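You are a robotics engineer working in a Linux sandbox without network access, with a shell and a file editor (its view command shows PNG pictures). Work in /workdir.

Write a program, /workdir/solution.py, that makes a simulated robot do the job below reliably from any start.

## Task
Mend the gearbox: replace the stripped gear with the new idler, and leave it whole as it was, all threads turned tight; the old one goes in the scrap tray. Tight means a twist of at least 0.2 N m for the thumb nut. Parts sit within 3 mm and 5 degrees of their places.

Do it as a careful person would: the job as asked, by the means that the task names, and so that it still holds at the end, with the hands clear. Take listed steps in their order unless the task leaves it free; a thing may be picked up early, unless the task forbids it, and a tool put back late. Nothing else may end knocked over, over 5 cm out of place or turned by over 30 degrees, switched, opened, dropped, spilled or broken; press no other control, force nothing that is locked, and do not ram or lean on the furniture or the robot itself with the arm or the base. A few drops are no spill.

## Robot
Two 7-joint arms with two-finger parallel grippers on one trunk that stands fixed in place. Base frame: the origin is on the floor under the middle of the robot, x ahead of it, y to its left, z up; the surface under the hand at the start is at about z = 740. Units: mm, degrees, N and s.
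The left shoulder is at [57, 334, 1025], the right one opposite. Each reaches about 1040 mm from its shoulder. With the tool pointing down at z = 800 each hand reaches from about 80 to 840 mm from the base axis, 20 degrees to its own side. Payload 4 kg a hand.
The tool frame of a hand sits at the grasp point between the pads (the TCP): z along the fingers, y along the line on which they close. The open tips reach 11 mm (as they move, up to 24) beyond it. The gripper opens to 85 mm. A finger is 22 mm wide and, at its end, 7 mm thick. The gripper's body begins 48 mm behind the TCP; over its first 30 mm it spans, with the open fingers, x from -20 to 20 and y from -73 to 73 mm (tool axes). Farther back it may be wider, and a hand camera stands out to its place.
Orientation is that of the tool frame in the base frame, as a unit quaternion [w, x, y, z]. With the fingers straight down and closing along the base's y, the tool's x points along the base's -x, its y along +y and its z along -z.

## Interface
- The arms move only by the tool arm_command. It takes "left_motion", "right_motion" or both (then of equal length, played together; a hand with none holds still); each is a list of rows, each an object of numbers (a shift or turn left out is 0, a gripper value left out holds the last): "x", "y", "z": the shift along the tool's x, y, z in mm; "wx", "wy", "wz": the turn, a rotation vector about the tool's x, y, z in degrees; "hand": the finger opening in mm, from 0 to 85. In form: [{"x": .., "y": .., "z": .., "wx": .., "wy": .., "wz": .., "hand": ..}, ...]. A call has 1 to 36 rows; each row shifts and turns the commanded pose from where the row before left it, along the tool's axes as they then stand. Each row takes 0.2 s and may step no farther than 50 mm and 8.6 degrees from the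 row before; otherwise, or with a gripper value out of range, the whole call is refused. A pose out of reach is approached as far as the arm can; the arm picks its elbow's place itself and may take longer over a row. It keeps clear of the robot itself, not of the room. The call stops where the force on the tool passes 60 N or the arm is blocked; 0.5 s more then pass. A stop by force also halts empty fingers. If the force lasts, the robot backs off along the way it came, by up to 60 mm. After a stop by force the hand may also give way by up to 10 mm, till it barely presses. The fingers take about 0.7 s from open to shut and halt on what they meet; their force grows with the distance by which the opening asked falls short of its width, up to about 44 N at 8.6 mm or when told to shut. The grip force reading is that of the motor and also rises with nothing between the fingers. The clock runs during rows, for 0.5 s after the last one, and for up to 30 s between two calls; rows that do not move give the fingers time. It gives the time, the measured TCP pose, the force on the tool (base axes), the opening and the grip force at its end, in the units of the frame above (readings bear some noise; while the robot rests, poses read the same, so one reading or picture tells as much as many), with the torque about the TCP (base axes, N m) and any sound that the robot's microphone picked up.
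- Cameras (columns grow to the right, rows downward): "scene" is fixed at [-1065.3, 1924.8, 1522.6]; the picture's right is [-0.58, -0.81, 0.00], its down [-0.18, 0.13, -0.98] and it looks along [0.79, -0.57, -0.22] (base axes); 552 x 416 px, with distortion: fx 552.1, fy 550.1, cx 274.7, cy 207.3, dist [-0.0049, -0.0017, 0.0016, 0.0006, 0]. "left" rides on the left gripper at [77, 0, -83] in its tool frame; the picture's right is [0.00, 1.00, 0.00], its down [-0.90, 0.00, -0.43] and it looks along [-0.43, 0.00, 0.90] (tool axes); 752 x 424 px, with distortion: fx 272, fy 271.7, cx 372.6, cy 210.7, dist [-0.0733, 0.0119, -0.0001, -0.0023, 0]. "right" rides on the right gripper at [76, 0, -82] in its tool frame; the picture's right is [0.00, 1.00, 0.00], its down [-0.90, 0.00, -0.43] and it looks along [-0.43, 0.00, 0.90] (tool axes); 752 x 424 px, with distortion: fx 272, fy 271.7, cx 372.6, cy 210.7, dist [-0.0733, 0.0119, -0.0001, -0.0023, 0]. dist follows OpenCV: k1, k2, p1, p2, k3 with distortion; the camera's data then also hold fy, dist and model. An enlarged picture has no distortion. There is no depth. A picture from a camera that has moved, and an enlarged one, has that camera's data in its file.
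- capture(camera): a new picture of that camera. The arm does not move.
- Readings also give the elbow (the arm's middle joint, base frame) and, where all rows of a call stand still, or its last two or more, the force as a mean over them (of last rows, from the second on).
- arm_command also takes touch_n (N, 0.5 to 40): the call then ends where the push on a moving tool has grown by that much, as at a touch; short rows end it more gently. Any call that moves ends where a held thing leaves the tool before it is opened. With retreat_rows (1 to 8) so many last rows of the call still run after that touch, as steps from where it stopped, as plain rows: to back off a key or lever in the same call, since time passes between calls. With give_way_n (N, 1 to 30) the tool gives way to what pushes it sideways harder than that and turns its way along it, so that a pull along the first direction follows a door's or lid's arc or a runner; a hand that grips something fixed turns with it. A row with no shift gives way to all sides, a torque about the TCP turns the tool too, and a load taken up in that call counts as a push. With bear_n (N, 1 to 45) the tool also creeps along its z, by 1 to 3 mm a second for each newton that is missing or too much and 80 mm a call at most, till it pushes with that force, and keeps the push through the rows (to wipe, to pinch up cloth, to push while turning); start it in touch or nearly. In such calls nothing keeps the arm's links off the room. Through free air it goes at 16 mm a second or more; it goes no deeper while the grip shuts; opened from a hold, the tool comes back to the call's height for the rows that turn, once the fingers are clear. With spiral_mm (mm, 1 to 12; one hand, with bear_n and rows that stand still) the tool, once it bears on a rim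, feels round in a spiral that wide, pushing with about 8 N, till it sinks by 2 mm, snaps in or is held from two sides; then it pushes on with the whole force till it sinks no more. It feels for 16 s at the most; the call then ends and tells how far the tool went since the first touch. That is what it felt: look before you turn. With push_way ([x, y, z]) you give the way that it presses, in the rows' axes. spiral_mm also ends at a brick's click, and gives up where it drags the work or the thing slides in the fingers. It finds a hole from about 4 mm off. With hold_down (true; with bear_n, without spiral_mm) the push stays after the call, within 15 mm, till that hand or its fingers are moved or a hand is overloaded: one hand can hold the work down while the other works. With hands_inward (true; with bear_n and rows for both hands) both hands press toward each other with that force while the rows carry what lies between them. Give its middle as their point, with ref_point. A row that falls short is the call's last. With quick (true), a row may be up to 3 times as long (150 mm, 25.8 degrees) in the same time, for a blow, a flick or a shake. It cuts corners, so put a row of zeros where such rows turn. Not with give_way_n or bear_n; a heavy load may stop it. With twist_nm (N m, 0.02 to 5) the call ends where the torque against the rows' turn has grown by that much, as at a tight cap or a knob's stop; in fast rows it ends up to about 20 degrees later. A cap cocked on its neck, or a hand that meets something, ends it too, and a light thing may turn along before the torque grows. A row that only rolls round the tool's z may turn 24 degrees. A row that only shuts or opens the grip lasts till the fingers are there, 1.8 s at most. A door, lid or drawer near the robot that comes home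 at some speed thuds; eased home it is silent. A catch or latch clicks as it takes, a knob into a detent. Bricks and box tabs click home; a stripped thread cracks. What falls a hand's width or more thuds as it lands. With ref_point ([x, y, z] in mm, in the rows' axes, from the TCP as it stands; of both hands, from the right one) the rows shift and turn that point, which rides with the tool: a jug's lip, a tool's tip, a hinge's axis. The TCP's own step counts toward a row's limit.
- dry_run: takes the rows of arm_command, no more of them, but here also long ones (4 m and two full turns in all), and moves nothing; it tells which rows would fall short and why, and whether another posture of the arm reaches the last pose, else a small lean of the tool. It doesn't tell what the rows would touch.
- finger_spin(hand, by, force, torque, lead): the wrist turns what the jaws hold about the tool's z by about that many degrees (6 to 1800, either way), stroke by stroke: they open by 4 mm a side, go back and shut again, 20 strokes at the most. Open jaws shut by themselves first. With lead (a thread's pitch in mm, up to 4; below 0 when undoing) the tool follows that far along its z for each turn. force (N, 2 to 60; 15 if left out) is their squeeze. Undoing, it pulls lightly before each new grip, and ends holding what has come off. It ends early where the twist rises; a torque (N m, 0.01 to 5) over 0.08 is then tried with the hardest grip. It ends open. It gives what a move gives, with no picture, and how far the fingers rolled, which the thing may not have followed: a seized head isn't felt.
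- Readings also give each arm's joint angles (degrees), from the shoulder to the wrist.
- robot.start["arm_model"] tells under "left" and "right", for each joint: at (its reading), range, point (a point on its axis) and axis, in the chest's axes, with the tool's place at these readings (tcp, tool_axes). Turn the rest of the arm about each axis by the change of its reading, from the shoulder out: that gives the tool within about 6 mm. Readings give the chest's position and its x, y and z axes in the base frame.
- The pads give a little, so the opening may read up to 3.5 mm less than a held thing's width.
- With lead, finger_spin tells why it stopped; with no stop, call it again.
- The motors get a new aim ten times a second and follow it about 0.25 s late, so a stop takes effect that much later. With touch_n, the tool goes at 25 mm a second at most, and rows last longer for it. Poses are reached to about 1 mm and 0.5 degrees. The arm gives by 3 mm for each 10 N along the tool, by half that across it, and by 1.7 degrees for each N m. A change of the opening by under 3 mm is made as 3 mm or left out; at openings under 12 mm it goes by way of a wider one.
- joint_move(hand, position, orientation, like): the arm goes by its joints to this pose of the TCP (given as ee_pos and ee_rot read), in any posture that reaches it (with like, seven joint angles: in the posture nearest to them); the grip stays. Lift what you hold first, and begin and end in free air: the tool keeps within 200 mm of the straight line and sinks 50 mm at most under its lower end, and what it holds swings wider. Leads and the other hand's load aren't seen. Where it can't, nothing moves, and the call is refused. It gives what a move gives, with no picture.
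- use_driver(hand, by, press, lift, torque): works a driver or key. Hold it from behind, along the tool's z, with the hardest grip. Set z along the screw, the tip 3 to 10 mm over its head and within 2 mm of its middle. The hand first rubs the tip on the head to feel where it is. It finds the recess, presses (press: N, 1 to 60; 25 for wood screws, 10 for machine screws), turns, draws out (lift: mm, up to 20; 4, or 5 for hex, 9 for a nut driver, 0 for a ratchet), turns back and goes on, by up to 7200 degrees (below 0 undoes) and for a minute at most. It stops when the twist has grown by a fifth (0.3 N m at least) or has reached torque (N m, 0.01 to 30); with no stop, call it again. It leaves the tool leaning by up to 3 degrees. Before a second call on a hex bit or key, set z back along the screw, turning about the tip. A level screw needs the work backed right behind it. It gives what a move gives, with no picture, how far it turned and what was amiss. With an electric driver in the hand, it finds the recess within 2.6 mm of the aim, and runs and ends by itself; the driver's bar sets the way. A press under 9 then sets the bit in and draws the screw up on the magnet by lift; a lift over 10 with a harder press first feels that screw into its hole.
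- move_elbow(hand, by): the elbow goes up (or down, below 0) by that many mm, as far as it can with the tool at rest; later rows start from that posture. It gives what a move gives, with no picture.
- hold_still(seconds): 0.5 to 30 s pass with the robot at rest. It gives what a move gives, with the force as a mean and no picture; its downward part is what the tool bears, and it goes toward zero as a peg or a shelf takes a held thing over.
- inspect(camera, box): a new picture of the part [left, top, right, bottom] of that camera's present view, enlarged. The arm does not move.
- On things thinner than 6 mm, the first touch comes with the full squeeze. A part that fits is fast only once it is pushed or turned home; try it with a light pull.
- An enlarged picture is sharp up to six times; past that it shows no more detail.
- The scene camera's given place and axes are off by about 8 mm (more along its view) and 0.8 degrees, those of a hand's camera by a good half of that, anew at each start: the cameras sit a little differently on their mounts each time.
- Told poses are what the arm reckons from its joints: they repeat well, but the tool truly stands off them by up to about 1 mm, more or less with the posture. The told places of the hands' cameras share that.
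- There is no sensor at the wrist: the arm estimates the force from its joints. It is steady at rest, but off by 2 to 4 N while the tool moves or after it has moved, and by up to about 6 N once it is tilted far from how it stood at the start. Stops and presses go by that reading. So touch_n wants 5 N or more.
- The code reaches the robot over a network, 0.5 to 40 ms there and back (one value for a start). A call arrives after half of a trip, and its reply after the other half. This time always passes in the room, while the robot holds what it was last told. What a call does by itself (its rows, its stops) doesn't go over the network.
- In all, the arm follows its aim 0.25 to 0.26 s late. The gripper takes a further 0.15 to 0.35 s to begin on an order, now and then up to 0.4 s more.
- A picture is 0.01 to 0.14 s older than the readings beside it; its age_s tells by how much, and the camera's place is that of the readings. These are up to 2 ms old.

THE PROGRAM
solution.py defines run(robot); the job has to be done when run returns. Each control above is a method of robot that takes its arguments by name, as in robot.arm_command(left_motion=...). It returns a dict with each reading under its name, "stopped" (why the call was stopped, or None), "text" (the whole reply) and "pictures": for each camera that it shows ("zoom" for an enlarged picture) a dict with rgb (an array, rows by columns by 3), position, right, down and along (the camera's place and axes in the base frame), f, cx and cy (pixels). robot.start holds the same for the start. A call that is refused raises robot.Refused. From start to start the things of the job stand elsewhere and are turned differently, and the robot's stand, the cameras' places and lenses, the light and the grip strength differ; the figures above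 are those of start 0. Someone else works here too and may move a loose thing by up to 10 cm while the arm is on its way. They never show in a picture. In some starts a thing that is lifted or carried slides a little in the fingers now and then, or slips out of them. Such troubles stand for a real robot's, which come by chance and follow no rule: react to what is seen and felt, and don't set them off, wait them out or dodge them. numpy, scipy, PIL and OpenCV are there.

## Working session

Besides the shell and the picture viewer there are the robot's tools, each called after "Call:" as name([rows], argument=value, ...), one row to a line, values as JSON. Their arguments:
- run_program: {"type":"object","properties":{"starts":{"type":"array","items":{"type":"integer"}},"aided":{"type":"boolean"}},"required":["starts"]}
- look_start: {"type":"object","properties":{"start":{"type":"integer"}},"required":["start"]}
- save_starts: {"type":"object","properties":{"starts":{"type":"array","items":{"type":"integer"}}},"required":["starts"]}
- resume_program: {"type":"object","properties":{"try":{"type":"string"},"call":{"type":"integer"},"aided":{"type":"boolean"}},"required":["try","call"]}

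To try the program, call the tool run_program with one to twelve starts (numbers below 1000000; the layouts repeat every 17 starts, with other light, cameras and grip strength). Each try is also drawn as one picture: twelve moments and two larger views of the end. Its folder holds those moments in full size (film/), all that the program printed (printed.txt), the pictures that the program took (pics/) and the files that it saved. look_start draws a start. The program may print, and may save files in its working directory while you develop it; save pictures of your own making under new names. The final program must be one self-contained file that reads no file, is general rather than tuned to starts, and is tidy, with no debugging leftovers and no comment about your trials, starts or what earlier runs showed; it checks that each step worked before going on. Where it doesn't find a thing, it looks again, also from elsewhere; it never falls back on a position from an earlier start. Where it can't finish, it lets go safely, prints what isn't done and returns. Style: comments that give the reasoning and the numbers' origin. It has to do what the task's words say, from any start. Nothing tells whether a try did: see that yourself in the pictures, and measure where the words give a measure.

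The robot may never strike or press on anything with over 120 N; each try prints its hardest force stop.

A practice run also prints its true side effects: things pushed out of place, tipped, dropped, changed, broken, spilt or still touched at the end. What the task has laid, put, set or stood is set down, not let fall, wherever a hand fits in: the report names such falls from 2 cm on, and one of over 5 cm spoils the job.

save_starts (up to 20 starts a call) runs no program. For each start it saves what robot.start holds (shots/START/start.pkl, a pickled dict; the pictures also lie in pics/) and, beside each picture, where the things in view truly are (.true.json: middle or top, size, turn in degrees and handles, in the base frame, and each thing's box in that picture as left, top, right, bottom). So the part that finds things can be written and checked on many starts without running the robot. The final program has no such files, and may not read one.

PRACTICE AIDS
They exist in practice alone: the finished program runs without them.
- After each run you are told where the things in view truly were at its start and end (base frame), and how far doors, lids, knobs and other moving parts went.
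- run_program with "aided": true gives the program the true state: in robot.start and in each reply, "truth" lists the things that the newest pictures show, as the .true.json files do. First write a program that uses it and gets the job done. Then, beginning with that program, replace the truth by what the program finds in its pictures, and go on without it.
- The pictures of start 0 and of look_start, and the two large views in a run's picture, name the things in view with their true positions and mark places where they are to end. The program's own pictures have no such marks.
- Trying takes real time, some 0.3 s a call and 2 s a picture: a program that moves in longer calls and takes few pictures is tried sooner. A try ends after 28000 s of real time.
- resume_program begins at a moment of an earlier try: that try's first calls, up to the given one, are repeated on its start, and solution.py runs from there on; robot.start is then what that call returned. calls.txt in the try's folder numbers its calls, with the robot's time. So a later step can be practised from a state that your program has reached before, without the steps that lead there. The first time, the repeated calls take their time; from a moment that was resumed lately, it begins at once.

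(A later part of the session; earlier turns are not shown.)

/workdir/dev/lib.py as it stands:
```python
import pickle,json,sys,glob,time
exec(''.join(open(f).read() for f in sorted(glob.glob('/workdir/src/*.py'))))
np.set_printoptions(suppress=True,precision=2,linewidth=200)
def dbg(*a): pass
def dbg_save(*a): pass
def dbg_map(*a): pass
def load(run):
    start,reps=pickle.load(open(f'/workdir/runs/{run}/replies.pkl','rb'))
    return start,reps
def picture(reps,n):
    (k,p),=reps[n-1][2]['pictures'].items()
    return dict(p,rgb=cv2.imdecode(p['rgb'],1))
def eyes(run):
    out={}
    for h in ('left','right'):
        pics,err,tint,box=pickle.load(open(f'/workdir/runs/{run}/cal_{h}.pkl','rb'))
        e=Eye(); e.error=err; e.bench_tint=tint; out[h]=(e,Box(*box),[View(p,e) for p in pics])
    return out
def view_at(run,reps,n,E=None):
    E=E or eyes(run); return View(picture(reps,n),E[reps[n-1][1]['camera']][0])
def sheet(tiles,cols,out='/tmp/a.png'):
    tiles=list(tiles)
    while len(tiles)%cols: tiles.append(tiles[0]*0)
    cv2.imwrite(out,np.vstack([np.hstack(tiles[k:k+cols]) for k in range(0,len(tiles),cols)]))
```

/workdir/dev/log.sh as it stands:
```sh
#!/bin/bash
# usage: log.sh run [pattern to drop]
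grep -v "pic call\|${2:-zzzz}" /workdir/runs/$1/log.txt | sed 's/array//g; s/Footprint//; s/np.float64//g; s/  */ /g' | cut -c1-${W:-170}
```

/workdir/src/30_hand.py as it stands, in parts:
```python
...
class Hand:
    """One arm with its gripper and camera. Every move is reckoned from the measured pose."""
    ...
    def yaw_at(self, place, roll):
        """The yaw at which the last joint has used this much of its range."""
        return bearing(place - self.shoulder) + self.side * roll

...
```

```bash
cd /workdir && for r in 18 22; do echo == $r; W=215 dev/log.sh 017_start$r "stroke\|bush" | sed -n '/DROPPED/,$p' | head -26; done
```

```text
== 18
 190 DROPPED at [ 712.2 -107.6 856.1]
 192 travel right [ 678.85 -117.32 930. ] yaw -1 [ 0. -0. 0.] top 804 stretch 692 off 0.8 
 197 travel right [ 667.21 -106.86 930. ] yaw -180 [ 0. -0. 0.] top 848 stretch 685 off 0.7 
 197 candidates thumb nut 2 [(0.71, ([705., 30.])), (0.52, ([705., 30.])), (0.28, ([ 492., -328.])), (0.27, ([635., -65.])), (0.25, ([ 492., -213.]))]
 200 travel right [670.7 -5.14 855. ] yaw -251 [0. 0. 0.] top 848 stretch 710 off 1.2 
 204 travel right [660.6 13.05 855. ] yaw -121 [0. 0. 0.] top 848 stretch 710 off 0.7 
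 208 travel right [661.6 11.31 855. ] yaw 9 [0. 0. 0.] top 848 stretch 710 off 1.3 
 208 LIE 0 thumb nut 2 [711.7 38.4 749.1] slant 176 az -60 q 0.99 | err [-0. 1. 0.] tilt 180
 208 hold cost 23.2 left handle 0 to 180 lean 0 from yaw -0 [-3.46 -2. 0. ] open 38.0 covered 8.4
 214 travel right [ 330. -470. 1100.] yaw -56 [0. 0. 0.] top 848 stretch 490 off 1.2 
 218 travel left [710.67 40.47 805.91] yaw -0 [-3.46 -2. 0. ] top 847 stretch 705 off 0.4 
 224 rescue thumb nut 2 touched False [ 1.8 -0.28 1.28] w 26.1
 229 travel left [624.38 137.99 801.97] yaw 90 [0. 0. 0.] top 807 stretch 606 off 0.1 
 232 set down thumb nut 2 [624. 136. 759.58] above -1.1 True
 238 travel left [609.05 134.91 855. ] yaw 1 [0. 0. 0.] top 799 stretch 603 off 0.4 
 242 travel left [633.82 123.71 855. ] yaw 131 [0. 0. 0.] top 804 stretch 629 off 0.8 
 246 travel left [626.48 149.89 855. ] yaw 261 [0. 0. 0.] top 804 stretch 614 off 0.6 
 246 LIE 1 thumb nut 2 [624.5 136.1 749.6] slant 176 az -75 q 0.70 | err [-0. 0. 1.] tilt 180
 246 hold cost 18.1 left handle 0 to 90 lean -50 from yaw 1 [ -4.21 -40.97 0. ] open 38.0 covered 4.2
 256 travel left [600.38 138.18 802.25] yaw 1 [ -4.21 -40.97 0. ] top 806 stretch 385 off 0.7 
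 262 rescue thumb nut 2 touched False [ 0.21 -0.06 0.1 ] w 26.1
 272 travel left [570.53 156.89 800.9 ] yaw 191 [ 0. 50. 0.] top 810 stretch 358 off 1.0 
 275 set down thumb nut 2 [588. 160. 759.58] above 0.2 True
 282 travel left [590.87 175.39 855. ] yaw 262 [0. 0. 0.] top 801 stretch 574 off 0.5 
 286 travel left [598.79 149.38 855. ] yaw 132 [0. 0. 0.] top 799 stretch 589 off 1.1 
 288 call 118 ['left hand out of reach, approached as far as the arm can: row 2 (row 2: joint 7 at its end (1 is at the shoulder); short by 1.0 mm and 4.0 degrees)']
== 22
 184 DROPPED at [651.4 37.9 850.6]
 187 travel left [646.43 38.46 930. ] yaw -7 [ 0. -0. 0.] top 848 stretch 693 off 0.3 
 192 travel left [606.69 42.98 930. ] yaw 172 [ 0. -0. 0.] top 848 stretch 658 off 0.2 
 192 candidates thumb nut 1 [(0.78, ([624., 123.])), (0.57, ([624., 120.])), (0.26, ([481., -90.])), (0.2, ([639., -95.])), (0.15, ([639., -95.]))]
 195 travel left [626.61 137.65 855. ] yaw 260 [0. 0. 0.] top 848 stretch 618 off 1.3 
 199 travel left [633.46 111.34 855. ] yaw 130 [0. 0. 0.] top 809 stretch 633 off 0.7 
 203 travel left [608.9 123.01 855. ] yaw -0 [0. 0. 0.] top 809 stretch 607 off 1.5 
 203 LIE 0 thumb nut 1 [628.4 125.9 749.2] slant 176 az -135 q 0.60 | err [ 0. -0. 0.] tilt 180
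 203 hold cost 16.0 left handle 0 to 90 lean -50 from yaw -14 [ -3.73 -37.95 0. ] open 38.0 covered 4.2
 206 travel left [607.15 133.56 802.6 ] yaw -14 [ -3.73 -37.95 0. ] top 809 stretch 395 off 0.8 
 212 rescue thumb nut 1 touched False [0.46 0.32 0.23] w 26.0
 223 travel left [570.89 156.57 800.93] yaw 190 [ 0. 50. 0.] top 810 stretch 356 off 0.2 
 226 set down thumb nut 1 [588. 160. 759.24] above 1.0 True
 233 travel left [590.57 174.76 855. ] yaw 262 [0. 0. 0.] top 801 stretch 574 off 1.2 
 237 travel left [598.45 148.74 855. ] yaw 132 [0. 0. 0.] top 799 stretch 589 off 0.6 
 238 call 99 ['left hand out of reach, approached as far as the arm can: row 2 (row 2: joint 7 at its end (1 is at the shoulder); short by 1.0 mm and 4.0 degrees)']
 238 travel left [573.45 159.42 855. ] yaw 2 [0. 0. 0.] top 799 stretch 563 off 25.0 
 238 MISHAP the left arm didn't get where it was going (None)
 239 call 100 ['left hand out of reach, approached as far as the arm can: row 1 (row 1: joint 7 at its end (1 is at the shoulder); short by 6.0 mm and 8.0 degrees)']
 239 travel left [633.42 161.37 930. ] yaw 3 [ 0. -0. 0.] top 799 stretch 639 off 85.0 
 239 MISHAP the left arm didn't get where it was going (None)
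 240 call 101 ['left hand out of reach, approached as far as the arm can: row 1 (row 1: joint 7 at its end (1 is at the shoulder); short by 6.0 mm and 8.0 degrees)']
 240 travel left [633.42 161.37 930. ] yaw 3 [ 0. -0. 0.] top 799 stretch 639 off 85.0 
 240 MISHAP the left arm didn't get where it was going (None)
 241 call 102 ['left hand out of reach, approached as far as the arm can: row 1 (row 1: joint 7 at its end (1 is at the shoulder); short by 6.0 mm and 8.0 degrees)']
 241 travel left [633.42 161.37 930. ] yaw 3 [ 0. -0. 0.] top 799 stretch 639 off 85.1 
```

```bash
cd /workdir && for r in 19 20 21 25; do echo == $r; W=200 dev/log.sh 017_start$r "stroke\|bush\|travel\|candidates\|MISHAP the .* arm" | sed -n '/DROPPED/,$p' | awk '/out of reach/{n++; if(n>1) next} {print}' | head -34; done
```

```text
== 19
 205 DROPPED at [640.6 -10.4 855.8]
 222 LIE 0 thumb nut 2 [615.6 -94.4 749.6] slant 168 az 116 q 0.74 | err [-0. -1. 1.] tilt 180
 222 hold cost 15.9 right handle 0 to 90 lean 30 from yaw -190 [-12.06 53.26 0. ] open 38.0 covered 7.9
 233 rescue thumb nut 2 touched True [-14.16 -1.09 25.11] w 38.0
 245 call 118 ['right hand out of reach, approached as far as the arm can: row 1 (row 1: joint 7 at its end (1 is at the shoulder); short by 1.0 mm and 5.0 degrees)']
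 248 FAILED it went wrong too often
== 20
 184 DROPPED at [668.5 202.9 823.3]
 203 LIE 0 thumb nut 1 [689. 256.4 749.7] slant 176 az -15 q 0.70 | err [-1. -1. 1.] tilt 180
 203 hold cost 20.1 left handle 0 to 180 lean 0 from yaw 60 [-3.86 -1.04 0. ] open 38.0 covered 8.4
 213 rescue thumb nut 1 touched False [-0.15 0.04 -0.17] w 26.4
 219 set down thumb nut 1 [648. 244. 759.16] above 0.5 True
 232 LIE 1 thumb nut 1 [648.6 245.1 749.2] slant 176 az -120 q 0.67 
 232 hold cost 16.5 left handle 0 to 90 lean 30 from yaw 197 [ 3.36 57.12 0. ] open 38.0 covered 8.4
 244 rescue thumb nut 1 touched False [-0.5 0.01 0.65] w 26.1
 252 set down thumb nut 1 [612. 256. 759.16] above -0.3 True
 266 LIE 2 thumb nut 1 [614.6 248.3 753.7] slant 87 az -163 q 0.70 | err [-0. 0. 1.] tilt 90
 266 hold cost 2.9 left handle 0 to 0 lean 30 from yaw 197 [ 0. 56.54 0. ] open 38.0 covered 11.0
 280 rescue thumb nut 1 touched False [ 0.04 -0.96 -0.45] w 26.1
 293 set down thumb nut 1 [636. 256. 759.16] above 0.1 True
 299 examine thumb nut 1 [635.66 256.72 760.63] [-0.45 0.39 1.46] q 1.00
 304 close thumb nut 1 [-0.35 -0.28 -0.36] w 25.7 force 49.6 False
 305 RECOVERED 1
 310 DROPPED at [670.3 170.3 825.5]
 328 LIE 3 thumb nut 1 [650.8 232.8 751.7] slant 63 az 113 q 0.87 | err [-0. -0. 1.] tilt 58
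 328 hold cost 2.1 left handle 0 to 0 lean 20 from yaw 113 [ 0. 43.5 0. ] open 37.8 covered 11.0
 340 rescue thumb nut 1 touched False [-0.19 -0.11 0.31] w 25.7
 349 call 150 ['stopped in row 4 (left hand): the held thing left the tool; the commanded pose is now the measured one']
 349 MISHAP the thumb nut slipped out of the fingers
 376 LIE 4 thumb nut 1 [608. 317.3 749.2] slant 176 az -135 q 0.83 
 376 hold cost 12.9 left handle 0 to 90 lean 30 from yaw 225 [-0. 56. 0.] open 38.0 covered 9.4
 392 rescue thumb nut 1 touched False [-0.69 -0.49 -0.06] w 25.7
 395 call 168 ['heard: thud', 'stopped in row 9 (left hand): the held thing left the tool; the commanded pose is now the measured one']
 395 MISHAP the thumb nut slipped out of the fingers
 396 call 169 ['heard: thud, thud, thud, thud']
 401 call 171 ['left hand out of reach, approached as far as the arm can: row 10 (row 10: joint 7 at its end (1 is at the shoulder); short by 2.0 mm and 3.0 degrees)']
 403 FAILED it went wrong too often
== 21
 182 DROPPED at [613.1 251.4 809.7]
 201 LIE 0 thumb nut 1 [631.1 226.9 751.3] slant 61 az -109 q 0.57 | err [0. 2. 2.] tilt 0
 201 hold cost 2.2 left handle 0 to 0 lean -50 from yaw 80 [-13.16 -10.01 0. ] open 37.9 covered 11.0
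 211 rescue thumb nut 1 touched False [-0.08 0.49 1.26] w 27.2
 219 set down thumb nut 1 [636. 232. 759.28] above 0.5 True
 224 examine thumb nut 1 [644.23 225.1 757.9 ] [ 8.09 -6.83 -1.38] q 0.33
 243 LIE 1 thumb nut 1 [643.1 226.9 751.8] slant 63 az 70 q 0.89 | err [ 0. -1. 1.] tilt 58
 243 hold cost 2.1 left handle 0 to 0 lean 30 from yaw 70 [ 0. 32.56 0. ] open 37.9 covered 11.0
 253 rescue thumb nut 1 touched False [ 0.24 -0.22 -0.18] w 25.6
 256 call 112 ['stopped in row 4 (left hand): the held thing left the tool; the commanded pose is now the measured one']
 256 MISHAP the thumb nut slipped out of the fingers
 278 LIE 2 thumb nut 1 [659.5 294.5 749.3] slant 176 az -120 q 0.78 
 278 hold cost 12.9 left handle 0 to 90 lean 30 from yaw 211 [ 2.36 56.51 0. ] open 38.0 covered 8.4
 293 rescue thumb nut 1 touched False [-0.54 0.56 -0.04] w 25.9
 297 call 130 ['stopped in row 12 (left hand): the held thing left the tool; the commanded pose is now the measured one']
 297 MISHAP the thumb nut slipped out of the fingers
 302 call 133 ['left hand out of reach, approached as far as the arm can: row 9 (row 9: joint 6, 7 at its end (1 is at the shoulder); short by 3.0 mm and 4.0 degrees)']
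 304 FAILED it went wrong too often
== 25
 185 DROPPED at [439.1 78.6 848.4]
 202 LIE 0 thumb nut 2 [480.1 68.1 752.2] slant 63 az 148 q 0.86 | err [-1. 0. 1.] tilt 58
 202 hold cost 2.1 left handle 0 to 0 lean 20 from yaw 148 [ 0. 43.43 0. ] open 38.0 covered 11.0
 216 rescue thumb nut 2 touched False [-0.26 -0.24 0.4 ] w 25.6
 228 set down thumb nut 2 [432. 64. 759.66] above 0.1 True
 233 examine thumb nut 2 [432.4 64.13 760.92] [0.96 0.31 1.26] q 0.98
 238 close thumb nut 2 [ 0.03 -0.03 -0.26] w 25.6 force 49.9 False
 239 RECOVERED 1
 241 call 100 ['stopped in row 7 (left hand): the held thing left the tool; the commanded pose is now the measured one']
 241 MISHAP the thumb nut slipped out of the fingers
 262 LIE 1 thumb nut 2 [441.5 145.7 752.7] slant 66 az -83 q 0.87 | err [-2. 1. 2.] tilt 58
 262 hold cost 2.3 left handle 0 to 0 lean -40 from yaw 106 [-14.05 -24.27 0. ] open 38.0 covered 10.5
 274 rescue thumb nut 2 touched False [0.33 0.2 0.25] w 26.0
 283 set down thumb nut 2 [396. 112. 759.66] above 0.7 True
 288 examine thumb nut 2 [393.44 113.09 760.82] [-3.18 1.09 1.16] q 0.99
 294 close thumb nut 2 [ 0.99 0.08 -0.16] w 26.0 force 49.7 False
 295 RECOVERED 1
 296 call 128 ['stopped in row 6 (left hand): the held thing left the tool; the commanded pose is now the measured one']
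 296 MISHAP the thumb nut slipped out of the fingers
 317 LIE 2 thumb nut 2 [298.7 114.7 819.2] slant 64 az -20 q 0.40 | err [-28. 6. 70.] tilt 180
 317 hold cost 2.1 left handle 0 to 0 lean -40 from yaw 160 [ 0. -23.67 0. ] open 38.0 covered 11.0
 330 rescue thumb nut 2 touched False [-0.04 0.3 -0.07] w 0.0
 344 LIE 3 thumb nut 2 [287.2 121.8 828.2] slant 70 az -83 q 0.32 | err [-40. 13. 79.] tilt 180
 344 hold cost 2.3 left handle 0 to 0 lean -40 from yaw 97 [ 0. -30.29 0. ] open 38.0 covered 11.0
 356 rescue thumb nut 2 touched False [-0.36 0.63 -0.3 ] w 0.0
 372 LIE 4 thumb nut 2 [326.7 110.4 750.7] slant 172 az -111 q 0.94 | err [-0. 1. 2.] tilt 180
 372 hold cost 16.7 left handle 0 to 90 lean 30 from yaw 249 [ 0. 52. 0.] open 38.0 covered 10.5
 382 rescue thumb nut 2 touched False [-0.6 -0.08 0.12] w 26.0
 389 call 170 ['stopped in row 26 (left hand): the held thing left the tool; the commanded pose is now the measured one']
 389 MISHAP the thumb nut slipped out of the fingers
 412 LIE 5 thumb nut 2 [401.3 84.1 752.2] slant 63 az 113 q 0.91 | err [-1. 0. 1.] tilt 58
 412 hold cost 2.1 left handle 0 to 0 lean 10 from yaw 113 [-0. 53.5 0. ] open 37.8 covered 11.0
 425 rescue thumb nut 2 touched False [ 0.72 -1.06 0.31] w 26.0
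 435 set down thumb nut 2 [384. 88. 759.66] above 0.7 True
```

```bash
cd /workdir && cat > /tmp/v.py <<'E'
exec(open('/workdir/dev/lib.py').read())
f=lambda v:' '.join('%4.0f'%x for x in v)
for run,h,a,b in (('017_start22','left',78,99),('017_start19','right',104,118),('017_start20','left',160,171)):
    s,r=load(run); print(run)
    class R: start=s
    H=Hand(R,dict(s),h)
    for n in range(a,b+1):
        name,kw,rep=r[n-1]
        if h+'_motion' in kw:
            H.readings.update(rep); p=H.pose
            print(n,len(kw[h+'_motion']),'J',f(rep[h+'_joint angles']),'| P',f(p.place),'yaw %4.0f'%p.yaw,'roll %4.0f'%(H.side*(p.yaw-H.yaw_at(p.place,0))),'tilt',f(p.tilt[:2]),'| el',f(rep[h+'_elbow']))
E
python3 /tmp/v.py
```

```text
017_start22
79 12 J   45   60   63   69  -52   79  -67 | P  628  138  856 yaw  259 roll  278 tilt   -0    0 | el  326   76 1229
81 17 J   37   54   37   64  -31   71   48 | P  633  111  854 yaw  129 roll  151 tilt   -0   -0 | el  338  128 1268
83 17 J   24   47    7   71   -6   62  164 | P  609  123  854 yaw   -0 roll   21 tilt   -0   -0 | el  345  211 1311
85 8 J   28   42   11  118   19  -18  152 | P  606  133  802 yaw  -14 roll    6 tilt   -4  -38 | el  311  204 1338
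86 9 J   29   45   13  118   18  -22  152 | P  608  133  781 yaw  -13 roll    7 tilt   -4  -38 | el  323  189 1321
87 9 J   29   48   13  116   18  -23  151 | P  618  130  767 yaw  -14 roll    6 tilt   -4  -38 | el  336  186 1307
88 1 J   28   47   12  116   19  -22  151 | P  618  130  767 yaw  -14 roll    6 tilt   -4  -38 | el  336  187 1309
89 3 J   28   46   12  116   19  -20  151 | P  618  131  775 yaw  -14 roll    6 tilt   -4  -38 | el  331  191 1315
90 36 J   68   56   49  128 -172   28  120 | P  572  155  802 yaw  184 roll  203 tilt    0   48 | el  200    9 1258
91 2 J   74   60   53  127 -175   23  113 | P  571  157  801 yaw  190 roll  209 tilt    1   50 | el  171  -21 1228
92 15 J   79   73   61  126 -159   28   87 | P  571  156  766 yaw  190 roll  209 tilt   -0   50 | el  149  -65 1140
93 1 J   79   73   61  126 -159   28   87 | P  571  156  766 yaw  190 roll  209 tilt   -0   50 | el  149  -65 1140
94 5 J   80   70   64  127 -153   27   84 | P  571  156  792 yaw  190 roll  209 tilt   -0   50 | el  140  -60 1162
95 17 J    3   46  -23   79 -161  -60   68 | P  591  176  856 yaw  262 roll  279 tilt   -0   -0 | el  358  318 1322
97 17 J   -9   60  -62   74 -128  -75  175 | P  598  148  855 yaw  132 roll  151 tilt   -0   -0 | el  416  393 1241
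99 17 J  -10   87 -109   75  -88 -109  176 | P  596  149  854 yaw  119 roll  138 tilt   -0    0 | el  471  417 1055
017_start19
104 12 J   11   52  -24   66   20   66 -111 | P  617 -105  854 yaw -256 roll  279 tilt    0    0 | el  383 -274 1288
106 17 J    5   60  -50   61   43   76    6 | P  622  -78  856 yaw -126 roll  151 tilt   -0   -0 | el  422 -308 1239
108 17 J   -4   66  -72   69   61   82  124 | P  598  -91  855 yaw    4 roll   21 tilt    0   -0 | el  442 -365 1199
110 31 J   36   50   -2  124  -39  -51   -6 | P  588  -98  804 yaw -190 roll  214 tilt  -12   53 | el  321 -143 1297
111 11 J   36   53   -3  124  -38  -54   -8 | P  588  -97  790 yaw -190 roll  214 tilt  -12   54 | el  332 -135 1281
112 1 J   37   52   -3  124  -38  -53   -8 | P  588  -96  790 yaw -190 roll  214 tilt  -12   54 | el  331 -136 1282
113 5 J   37   47   -2  125  -40  -50   -5 | P  588  -97  820 yaw -190 roll  214 tilt  -12   54 | el  310 -148 1310
114 16 J    9   52  -28   66 -156  -67   67 | P  619 -107  855 yaw -256 roll  278 tilt   -0   -0 | el  388 -285 1284
116 17 J   -1   72  -80   61 -110  -90  175 | P  624  -81  854 yaw -127 roll  151 tilt    0   -0 | el  459 -347 1157
118 17 J   -0   84 -104   61  -88 -106  175 | P  623  -81  854 yaw -124 roll  148 tilt    0   -0 | el  478 -345 1074
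017_start20
161 17 J    1   41   -2   84    1   55  159 | P  596  306  855 yaw   17 roll   20 tilt   -0   -0 | el  336  330 1343
163 33 J   70   72   60  115 -176   -6   88 | P  588  297  797 yaw  225 roll  229 tilt   -0   56 | el  205  -45 1151
164 10 J   69   74   58  114 -156   -4   66 | P  588  298  773 yaw  225 roll  229 tilt   -0   56 | el  214  -46 1134
165 9 J   67   76   57  113 -156   -3   65 | P  598  307  762 yaw  225 roll  228 tilt   -0   56 | el  228  -44 1121
166 1 J   67   76   57  113 -156   -3   65 | P  598  307  762 yaw  225 roll  228 tilt   -0   56 | el  228  -44 1121
167 3 J   67   75   58  114 -155   -3   65 | P  598  307  770 yaw  225 roll  228 tilt   -0   56 | el  227  -42 1129
168 19 J    7   40   -4  102 -146  -26  116 | P  610  296  810 yaw  205 roll  209 tilt   -0   20 | el  328  303 1348
169 1 J    7   40   -4  102 -146  -25  116 | P  610  296  810 yaw  205 roll  209 tilt   -0   20 | el  328  303 1348
170 5 J    5   37   -8  101 -147  -30  118 | P  610  296  840 yaw  205 roll  209 tilt   -0   20 | el  311  315 1362
171 26 J  -34   88 -113   85  -89 -101  175 | P  626  302  874 yaw  133 roll  137 tilt   -0   12 | el  403  574 1047
```

```bash
cd /workdir && wc -l src/* && cat src/00_head.py src/10_vision.py
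```

```text
   107 src/00_head.py
   240 src/10_vision.py
    98 src/15_lie.py
   129 src/20_box.py
   219 src/30_hand.py
   126 src/40_map.py
   265 src/50_work.py
   305 src/55_rescue.py
   455 src/60_job.py
  1944 total
"""Mend the gearbox: nuts off, cover off, stripped gear to the scrap tray, new idler in,
cover on, nuts on and tight.

Everything is found with the hand cameras. Each hand first calibrates its camera on the
gearbox, since the mounts are off by several mm. Every part has a round, flat top face with
a bore, and the two circles of that face give its place, on the bench and in the fingers.
Units are mm, degrees, N and N m, in the robot's base frame.
"""
import copy
from collections import namedtuple
from itertools import chain

import cv2
import numpy as np
from scipy import ndimage
from scipy.optimize import least_squares
from scipy.spatial.transform import Rotation

# ---------------------------------------------------------------------------- the parts
# Sizes were measured in rectified close-ups. Heights count from the bench top, and places
# on the gearbox from its middle, along its length toward the brass pinion.
BENCH_Z = 740.0                 # "about", by the task; the calibration refines it
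STUD_AT = (84.0, -84.0)
SHAFT_AT = 13.4                 # the idler's shaft, under the cover's knob
BUSH_BACK = 50.4                # from there back to the output shaft and the cover's bush
GEAR_SEAT, COVER_SEAT, NUT_SEAT = 27.0, 50.0, 55.0
SHAFT_TOP, STUD_TOP = 57.0, 68.5
BUSH_HEIGHT = 8.0               # over the cover's underside
GEAR_FACE = 10.0                # thickness of the toothed disc
TEETH = 24
THREAD_PITCH = 1.0              # M6
THREAD_LENGTH = 6.0             # a nut rises this far before it is free
PINION_AT, PINION_RADIUS = 50.0, 16.0
BOX_HALF, BASE_HEIGHT = (122.0, 41.0), 5.0      # the gearbox's base plate
TUB_HALF, TUB_HEIGHT = (99.0, 35.0), 37.0       # the housing on it
COVER_HALF = (98.0, 25.0)
TRAY_HALF, TRAY_HEIGHT, TRAY_FLOOR = (55.0, 45.0), 25.0, 4.0
BUSH_RINGS = (6.2, 4.15)


class Kind(namedtuple("Kind", "name colour rings body height radius depth")):
    """rings: radii of the flat top's rim and of its bore's chamfer. body: its cylinders, each as
    radius, from and to (down from the top); the first is where it is gripped. depth: how far
    below the top the fingertips reach, 2 to 4 mm short of what lies beneath."""

    @property
    def width(self):
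        return 2 * self.body[0][0]

    def shapes(self):
        """Its convex pieces as corner points, with the top face's middle at 0 and its axis along z."""
        rim = np.array([heading(angle) for angle in range(0, 360, 15)])
        shapes = [np.vstack([radius * rim - top * UP, radius * rim - foot * UP]) for radius, top, foot in self.body]
        if self is COVER:
            shapes.append(np.array([(a * COVER_HALF[0] - SHAFT_AT, b * COVER_HALF[1], -down)
                                    for a in np.linspace(-1, 1, 9) for b in (-1, 1)
                                    for down in (self.body[0][2], self.height)]))
        return shapes


GEAR_BODY = ((10.0, 0.0, 12.5), (26.0, 12.5, 22.5))
NUT = Kind("thumb nut", "brass", (12.1, 4.1), ((13.0, 0.0, 11.0), (7.7, 11.0, 19.0)), 19.0, 13.0, 14.0)
COVER = Kind("cover", "white", (10.2, 4.15), ((11.0, 0.0, 13.0),), 18.0, 25.0, 10.5)
OLD_GEAR = Kind("stripped gear", "beige", (9.15, 4.0), GEAR_BODY, 22.5, 26.0, 10.0)
IDLER = Kind("idler", "white", (9.15, 4.0), GEAR_BODY, 22.5, 26.0, 10.0)

UP = np.array([0.0, 0.0, 1.0])


class Failed(Exception):
    """A step could not be done, even after trying again."""


class Mishap(Exception):
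    """Something went wrong that another try may put right."""


def heading(angle):
    return np.array([np.cos(np.radians(angle)), np.sin(np.radians(angle)), 0.0])


def bearing(vector):
    return float(np.degrees(np.arctan2(vector[1], vector[0])))


def wrap(angle, period=360.0):
    return (angle + period / 2) % period - period / 2


def gap(a, b):
    """Horizontal distance."""
    return float(np.hypot(a[0] - b[0], a[1] - b[1]))


def at_height(point, z):
    return np.array([point[0], point[1], z], float)


def turn(rotation_vector):
    return Rotation.from_rotvec(np.asarray(rotation_vector, float), degrees=True).as_matrix()


def slant(normal):
    """Angle between a unit vector and the vertical."""
    return float(np.degrees(np.arccos(np.clip(normal[2], -1, 1))))


# ---------------------------------------------------------------------------- pictures
class Eye:
    """What has been learnt about one hand camera."""

    def __init__(self):
        self.error = np.zeros(6)    # its true pose in the told one: shift, rotation vector
        self.bench_tint = None      # the bench's colour as this camera sees it


class View:
    """One picture with its camera; it always uses the eye's newest calibration."""

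    def __init__(self, picture, eye):
        self.eye = eye
        self.rgb = np.ascontiguousarray(picture["rgb"])
        self.told_place = np.asarray(picture["position"], float)
        self.told_axes = np.array([picture[k] for k in ("right", "down", "along")], float).T
        self.focal = np.array([picture["f"], picture.get("fy", picture["f"])], float)
        self.centre = np.array([picture["cx"], picture["cy"]], float)
        self.dist = np.asarray(picture.get("dist", np.zeros(5)), float)
        self.size = np.array(self.rgb.shape[1::-1])
        self._colours = None

    def camera(self, error=None):
        error = self.eye.error if error is None else error
        return self.told_place + self.told_axes @ error[:3], self.told_axes @ turn(error[3:])

    def project(self, points, error=None):
        place, axes = self.camera(error)
        local = (np.asarray(points, float) - place) @ axes
        depth = np.maximum(local[..., 2], 1e-3)
        x, y = local[..., 0] / depth, local[..., 1] / depth
        r2 = np.minimum(x * x + y * y, 5.0)     # beyond the picture's corners the model folds back
        k1, k2, p1, p2, k3 = self.dist
        gain = 1 + r2 * (k1 + r2 * (k2 + r2 * k3))
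        xc, yc = np.clip(x, -3, 3), np.clip(y, -3, 3)
        u = x * gain + 2 * p1 * xc * yc + p2 * (r2 + 2 * xc * xc)
        v = y * gain + p1 * (r2 + 2 * yc * yc) + 2 * p2 * xc * yc
        return np.clip(np.stack([u, v], -1) * self.focal + self.centre, -1e4, 1e4)

    def rays(self, pixels):
        flat = ((np.reshape(pixels, (-1, 2)) - self.centre) / self.focal)[:, None, :]
        ideal = cv2.undistortPoints(flat, np.eye(3), self.dist)[:, 0]
        rays = np.c_[ideal, np.ones(len(ideal))] @ self.camera()[1].T
        return rays.reshape(np.shape(pixels)[:-1] + (3,))

    def on_plane(self, pixels, z):
        place, rays = self.camera()[0], self.rays(pixels)
        return place + rays * ((z - place[2]) / np.minimum(rays[..., 2], -1e-3))[..., None]

    def sees(self, points, border=0.0):
        pixels = self.project(points)
        return np.all((pixels >= border) & (pixels <= self.size - 1 - border), -1)

    def sample(self, image, points, outside=cv2.BORDER_CONSTANT):
        """The image's values at a two-dimensional array of world points."""
        pixels = self.project(points).astype(np.float32)
        return cv2.remap(image, pixels[..., 0], pixels[..., 1], cv2.INTER_LINEAR, borderMode=outside)

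    def pixel_size(self, point):
        place, axes = self.camera()
        return float(max((point - place) @ axes[:, 2], 1.0) / self.focal[0])

    def colours(self):
        """Masks of the colours that matter. The cameras' casts differ a lot, so hues are log
        ratios (red/green, blue/green) taken relative to the green bench top."""
        if self._colours is None:
            logs = np.log(cv2.GaussianBlur(self.rgb.astype(np.float32), (0, 0), 0.9) + 8)
            tint, level = logs[..., ::2] - logs[..., 1:2], logs[..., 1]
            if self.eye.bench_tint is None:
                self.eye.bench_tint = find_bench_tint(tint[level > np.log(70)])
            red, blue = np.moveaxis(tint - self.eye.bench_tint, -1, 0)
            bench = (np.abs(red) < 0.095) & (np.abs(blue) < 0.13) & (level > np.log(55))
            light = level - (np.median(level[bench]) if bench.any() else np.log(160))
            bench &= light > -0.36      # polished steel mirrors the bench, but darker
            warmth, scarlet = red - blue, (red > 0.85) & (blue > -0.25) & (light > -2.4)
            self._colours = {
                "bench": bench,
                "white": (red > 0.1) & (red < 0.36) & (blue > -0.05) & (blue < 0.35) & (light > -0.45),
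                "beige": (warmth > 0.3) & (warmth < 0.95) & (light > -0.8) & ~scarlet,
                "brass": (warmth > 0.5) & (blue < -0.2) & (light > -1.5) & ~scarlet,
                "blue": (warmth < -0.16) & (light > -1.6),
                "red": scarlet,
            }
        return self._colours

    def without(self, shapes):
        """The same view, with these convex shapes wiped from its colours."""
        keep = np.ones(self.size[::-1], np.uint8)
        for points in shapes:
            cv2.fillConvexPoly(keep, cv2.convexHull(self.project(points).astype(np.int32)), 0)
        other = copy.copy(self)
        other._colours = {name: mask & (keep > 0) for name, mask in self.colours().items()}
        return other


def find_bench_tint(tints):
    """The greenest of the large colour clusters; the floor and the leaflets are redder."""
    counts, red, blue = np.histogram2d(*tints.T, bins=100, range=[[-1, 1], [-1.3, 0.7]])
    mass = ndimage.uniform_filter(counts, 5) * 25 / len(tints)
    smooth = ndimage.gaussian_filter(counts, 1.2)
    peaks = np.argwhere((smooth == ndimage.maximum_filter(smooth, 7)) & (mass > 0.04))
    if not len(peaks):
        peaks = np.argwhere(smooth == smooth.max())
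    centres = np.c_[red[peaks[:, 0]], blue[peaks[:, 1]]] + 0.01
    best = centres[np.argmin(2 * centres[:, 0] + np.maximum(centres[:, 1], 0) * 4)]
    return np.median(tints[np.all(np.abs(tints - best) < 0.07, 1)], 0)


# ---------------------------------------------------------------------------- round faces
Face = namedtuple("Face", "centre normal quality")


def plane_axes(normal):
    first = np.cross([0.0, 1.0, 0.0], normal)
    first /= np.linalg.norm(first)
    return first, np.cross(normal, first)


def edge_field(image):
    """Edge directions as doubled angles, so that dark-to-light and light-to-dark agree, with
    a weight that saturates: polished metal makes any contrast from faint to glaring."""
    gx = cv2.Sobel(image, cv2.CV_32F, 0, 1, scale=0.125)
    gy = cv2.Sobel(image, cv2.CV_32F, 1, 0, scale=0.125)
    xx, yy, xy = (gx * gx).sum(-1), (gy * gy).sum(-1), (gx * gy).sum(-1)
    scale = xx + yy + max(20.0, 6 * float(np.median(xx + yy)))
    return (xx - yy) / scale, 2 * xy / scale


def search_face(view, rings, guess, reach, normal=UP):
    """Where, within reach of the guess and in its plane, the edges best form these circles."""
    step = float(np.clip(view.pixel_size(guess), 0.2, 0.45))
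    inner = int(np.ceil((max(rings) + 1.5) / step))
    half = inner + int(np.ceil(reach / step))
    ex, ey = plane_axes(normal)
    a, b = np.mgrid[-half:half + 1, -half:half + 1] * step
    image = view.sample(view.rgb, guess + a[..., None] * ex + b[..., None] * ey, cv2.BORDER_REPLICATE)
    field = edge_field(cv2.GaussianBlur(image.astype(np.float32), (0, 0), 0.8))
    a, b = np.mgrid[-inner:inner + 1, -inner:inner + 1] * step
    radius, angle = np.hypot(a, b), 2 * np.arctan2(b, a)
    bands = [np.exp(-0.5 * ((radius - r) / step) ** 2) for r in rings]
    weight = sum(band / band.sum() for band in bands) / len(rings)
    score = sum(cv2.matchTemplate(part, (weight * wave(angle)).astype(np.float32), cv2.TM_CCORR)
                for part, wave in zip(field, (np.cos, np.sin)))
    i, j = np.unravel_index(np.argmax(score), score.shape)
    middle = half - inner
    return guess + (i - middle) * step * ex + (j - middle) * step * ey, float(score[i, j])


def ring_edges(view, image, rings, centre, normal, span):
    """Rays through the strongest edge within span of each circle, every 5 degrees."""
    ex, ey = plane_axes(normal)
    angles = np.radians(np.arange(0, 360, 5.0))
    spokes = np.tile(np.outer(np.cos(angles), ex) + np.outer(np.sin(angles), ey), (len(rings), 1))
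    radii = np.repeat(rings, len(angles))
    offsets = np.linspace(-span, span, 25)
    points = centre + spokes[:, None] * (radii[:, None] + offsets)[..., None]
    profile = view.sample(image, points, cv2.BORDER_REPLICATE)
    slope = np.linalg.norm(np.gradient(profile, offsets, axis=1), axis=2)
    slope = ndimage.gaussian_filter1d(slope, 1.5, axis=1, mode="nearest")
    peak = np.zeros(slope.shape, bool)
    peak[:, 1:-1] = (slope[:, 1:-1] >= slope[:, :-2]) & (slope[:, 1:-1] > slope[:, 2:])
    ranked = slope * peak * np.exp(-0.5 * (offsets / (0.6 * span)) ** 2)
    rows, best = np.arange(len(radii)), np.clip(ranked.argmax(1), 1, len(offsets) - 2)
    before, here, after = (slope[rows, best + k] for k in (-1, 0, 1))
    shift = np.clip(0.5 * (before - after) / np.minimum(before - 2 * here + after, -1e-6), -1, 1)
    edges = centre + spokes * (radii + offsets[best] + shift * (offsets[1] - offsets[0]))[:, None]
    # Below some 4 grey levels a pixel it is grain, not an edge.
    good = peak[rows, best] & (here * view.pixel_size(centre) > 4) & view.sees(edges, 1)
    return edges[good] - view.camera()[0], radii[good], len(radii)


def fit_face(view, rings, centre, normal=UP, free=2):
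    """Refine a face's pose. free: 2 keeps it in its plane, 3 also takes its distance from its
    size, 5 also its tilt from its shape. The quality is the share of the circles that fits."""
    image = cv2.GaussianBlur(view.rgb.astype(np.float32), (0, 0), 0.7)
    place, grain = view.camera()[0], max(0.06, 0.35 * view.pixel_size(centre))
    quality = 0.0
    for span in (0.8, 0.55, 0.45):
        rays, radii, total = ring_edges(view, image, rings, centre, normal, max(span, 5 * grain))
        if len(radii) < 0.2 * total:
            return Face(centre, normal, 0.0)
        ex, ey = plane_axes(normal)

        def posed(values):
            v = np.r_[values, np.zeros(5 - free)]
            return centre + v[0] * ex + v[1] * ey + v[2] * normal, turn(v[3] * ex + v[4] * ey) @ normal

        def misfit(values):
            c, n = posed(values)
            hits = place + rays * ((c - place) @ n / (rays @ n))[:, None]
            return np.linalg.norm(hits - c, axis=1) - radii

        result = least_squares(misfit, np.zeros(free), loss="cauchy", f_scale=grain, max_nfev=30)
        centre, normal = posed(result.x)
        quality = float(np.sum(np.abs(result.fun) < 2 * grain) / total)
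    return Face(centre, normal, quality)


def find_face(view, rings, guess, reach, free=2, heights=(0.0,), normal=UP):
    """The best face near the guess; heights are tried along the line of sight."""
    sight = guess - view.camera()[0]
    starts = [search_face(view, rings, guess + sight * h / (sight @ normal), reach, normal) for h in heights]
    starts.sort(key=lambda start: -start[1])
    faces = [fit_face(view, rings, centre, normal, free) for centre, _ in starts[:2]]
    return max(faces, key=lambda face: face.quality)


def tooth_phase(view, hub_top, normal=UP):
    """Bearing of a tooth's middle (modulo the tooth pitch) and how clearly the teeth show.
    The teeth's top faces are lighter than their flanks and than what lies between them."""
    ex, ey = plane_axes(normal)
    angles = np.radians(np.arange(0, 360, 0.5))
    spokes = np.outer(np.cos(angles), ex) + np.outer(np.sin(angles), ey)
    disc = hub_top - normal * (IDLER.height - GEAR_FACE)
    points = disc + spokes * np.linspace(22.6, 24.6, 5)[:, None, None]
    profile = view.sample(view.rgb[..., 0].astype(np.float32), points).mean(0)
    per_tooth = profile.reshape(TEETH, -1)
    per_tooth = per_tooth - per_tooth.mean(1, keepdims=True)
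    waves = (per_tooth * np.exp(1j * TEETH * angles).reshape(TEETH, -1)).mean(1)
    # Each tooth votes with at most the weight of a clear one, so fingers and gaps don't sway it.
    vote = np.mean(waves / (np.abs(waves) + 6.0))
    return float(np.degrees(np.angle(vote)) / TEETH), float(np.abs(vote))


def cover_bearing(view, knob, normal, expected):
    """The bearing of the cover's length, from its brass bush to its knob, or None."""
    ex, ey = plane_axes(normal)
    level = knob - (COVER.height - BUSH_HEIGHT) * normal
    for by in (0, 20, -20, 40, -40, 60, -60, 80, -80, 100, -100, 120, -120, 140, -140, 160, -160, 180):
        angle = np.radians(expected + by)
        guess = level - BUSH_BACK * (ex * np.cos(angle) + ey * np.sin(angle))
        if view.sees(guess, 5):
            bush = find_face(view, BUSH_RINGS, guess, 10.0, 2, normal=normal)
            dbg('   bush', by, 'q %.2f' % bush.quality, 'dist %.2f' % np.linalg.norm(level - bush.centre))  #DBG
            if bush.quality > 0.55 and abs(np.linalg.norm(level - bush.centre) - BUSH_BACK) < 3.5:
                return bearing([(level - bush.centre) @ ex, (level - bush.centre) @ ey])
    return None
```

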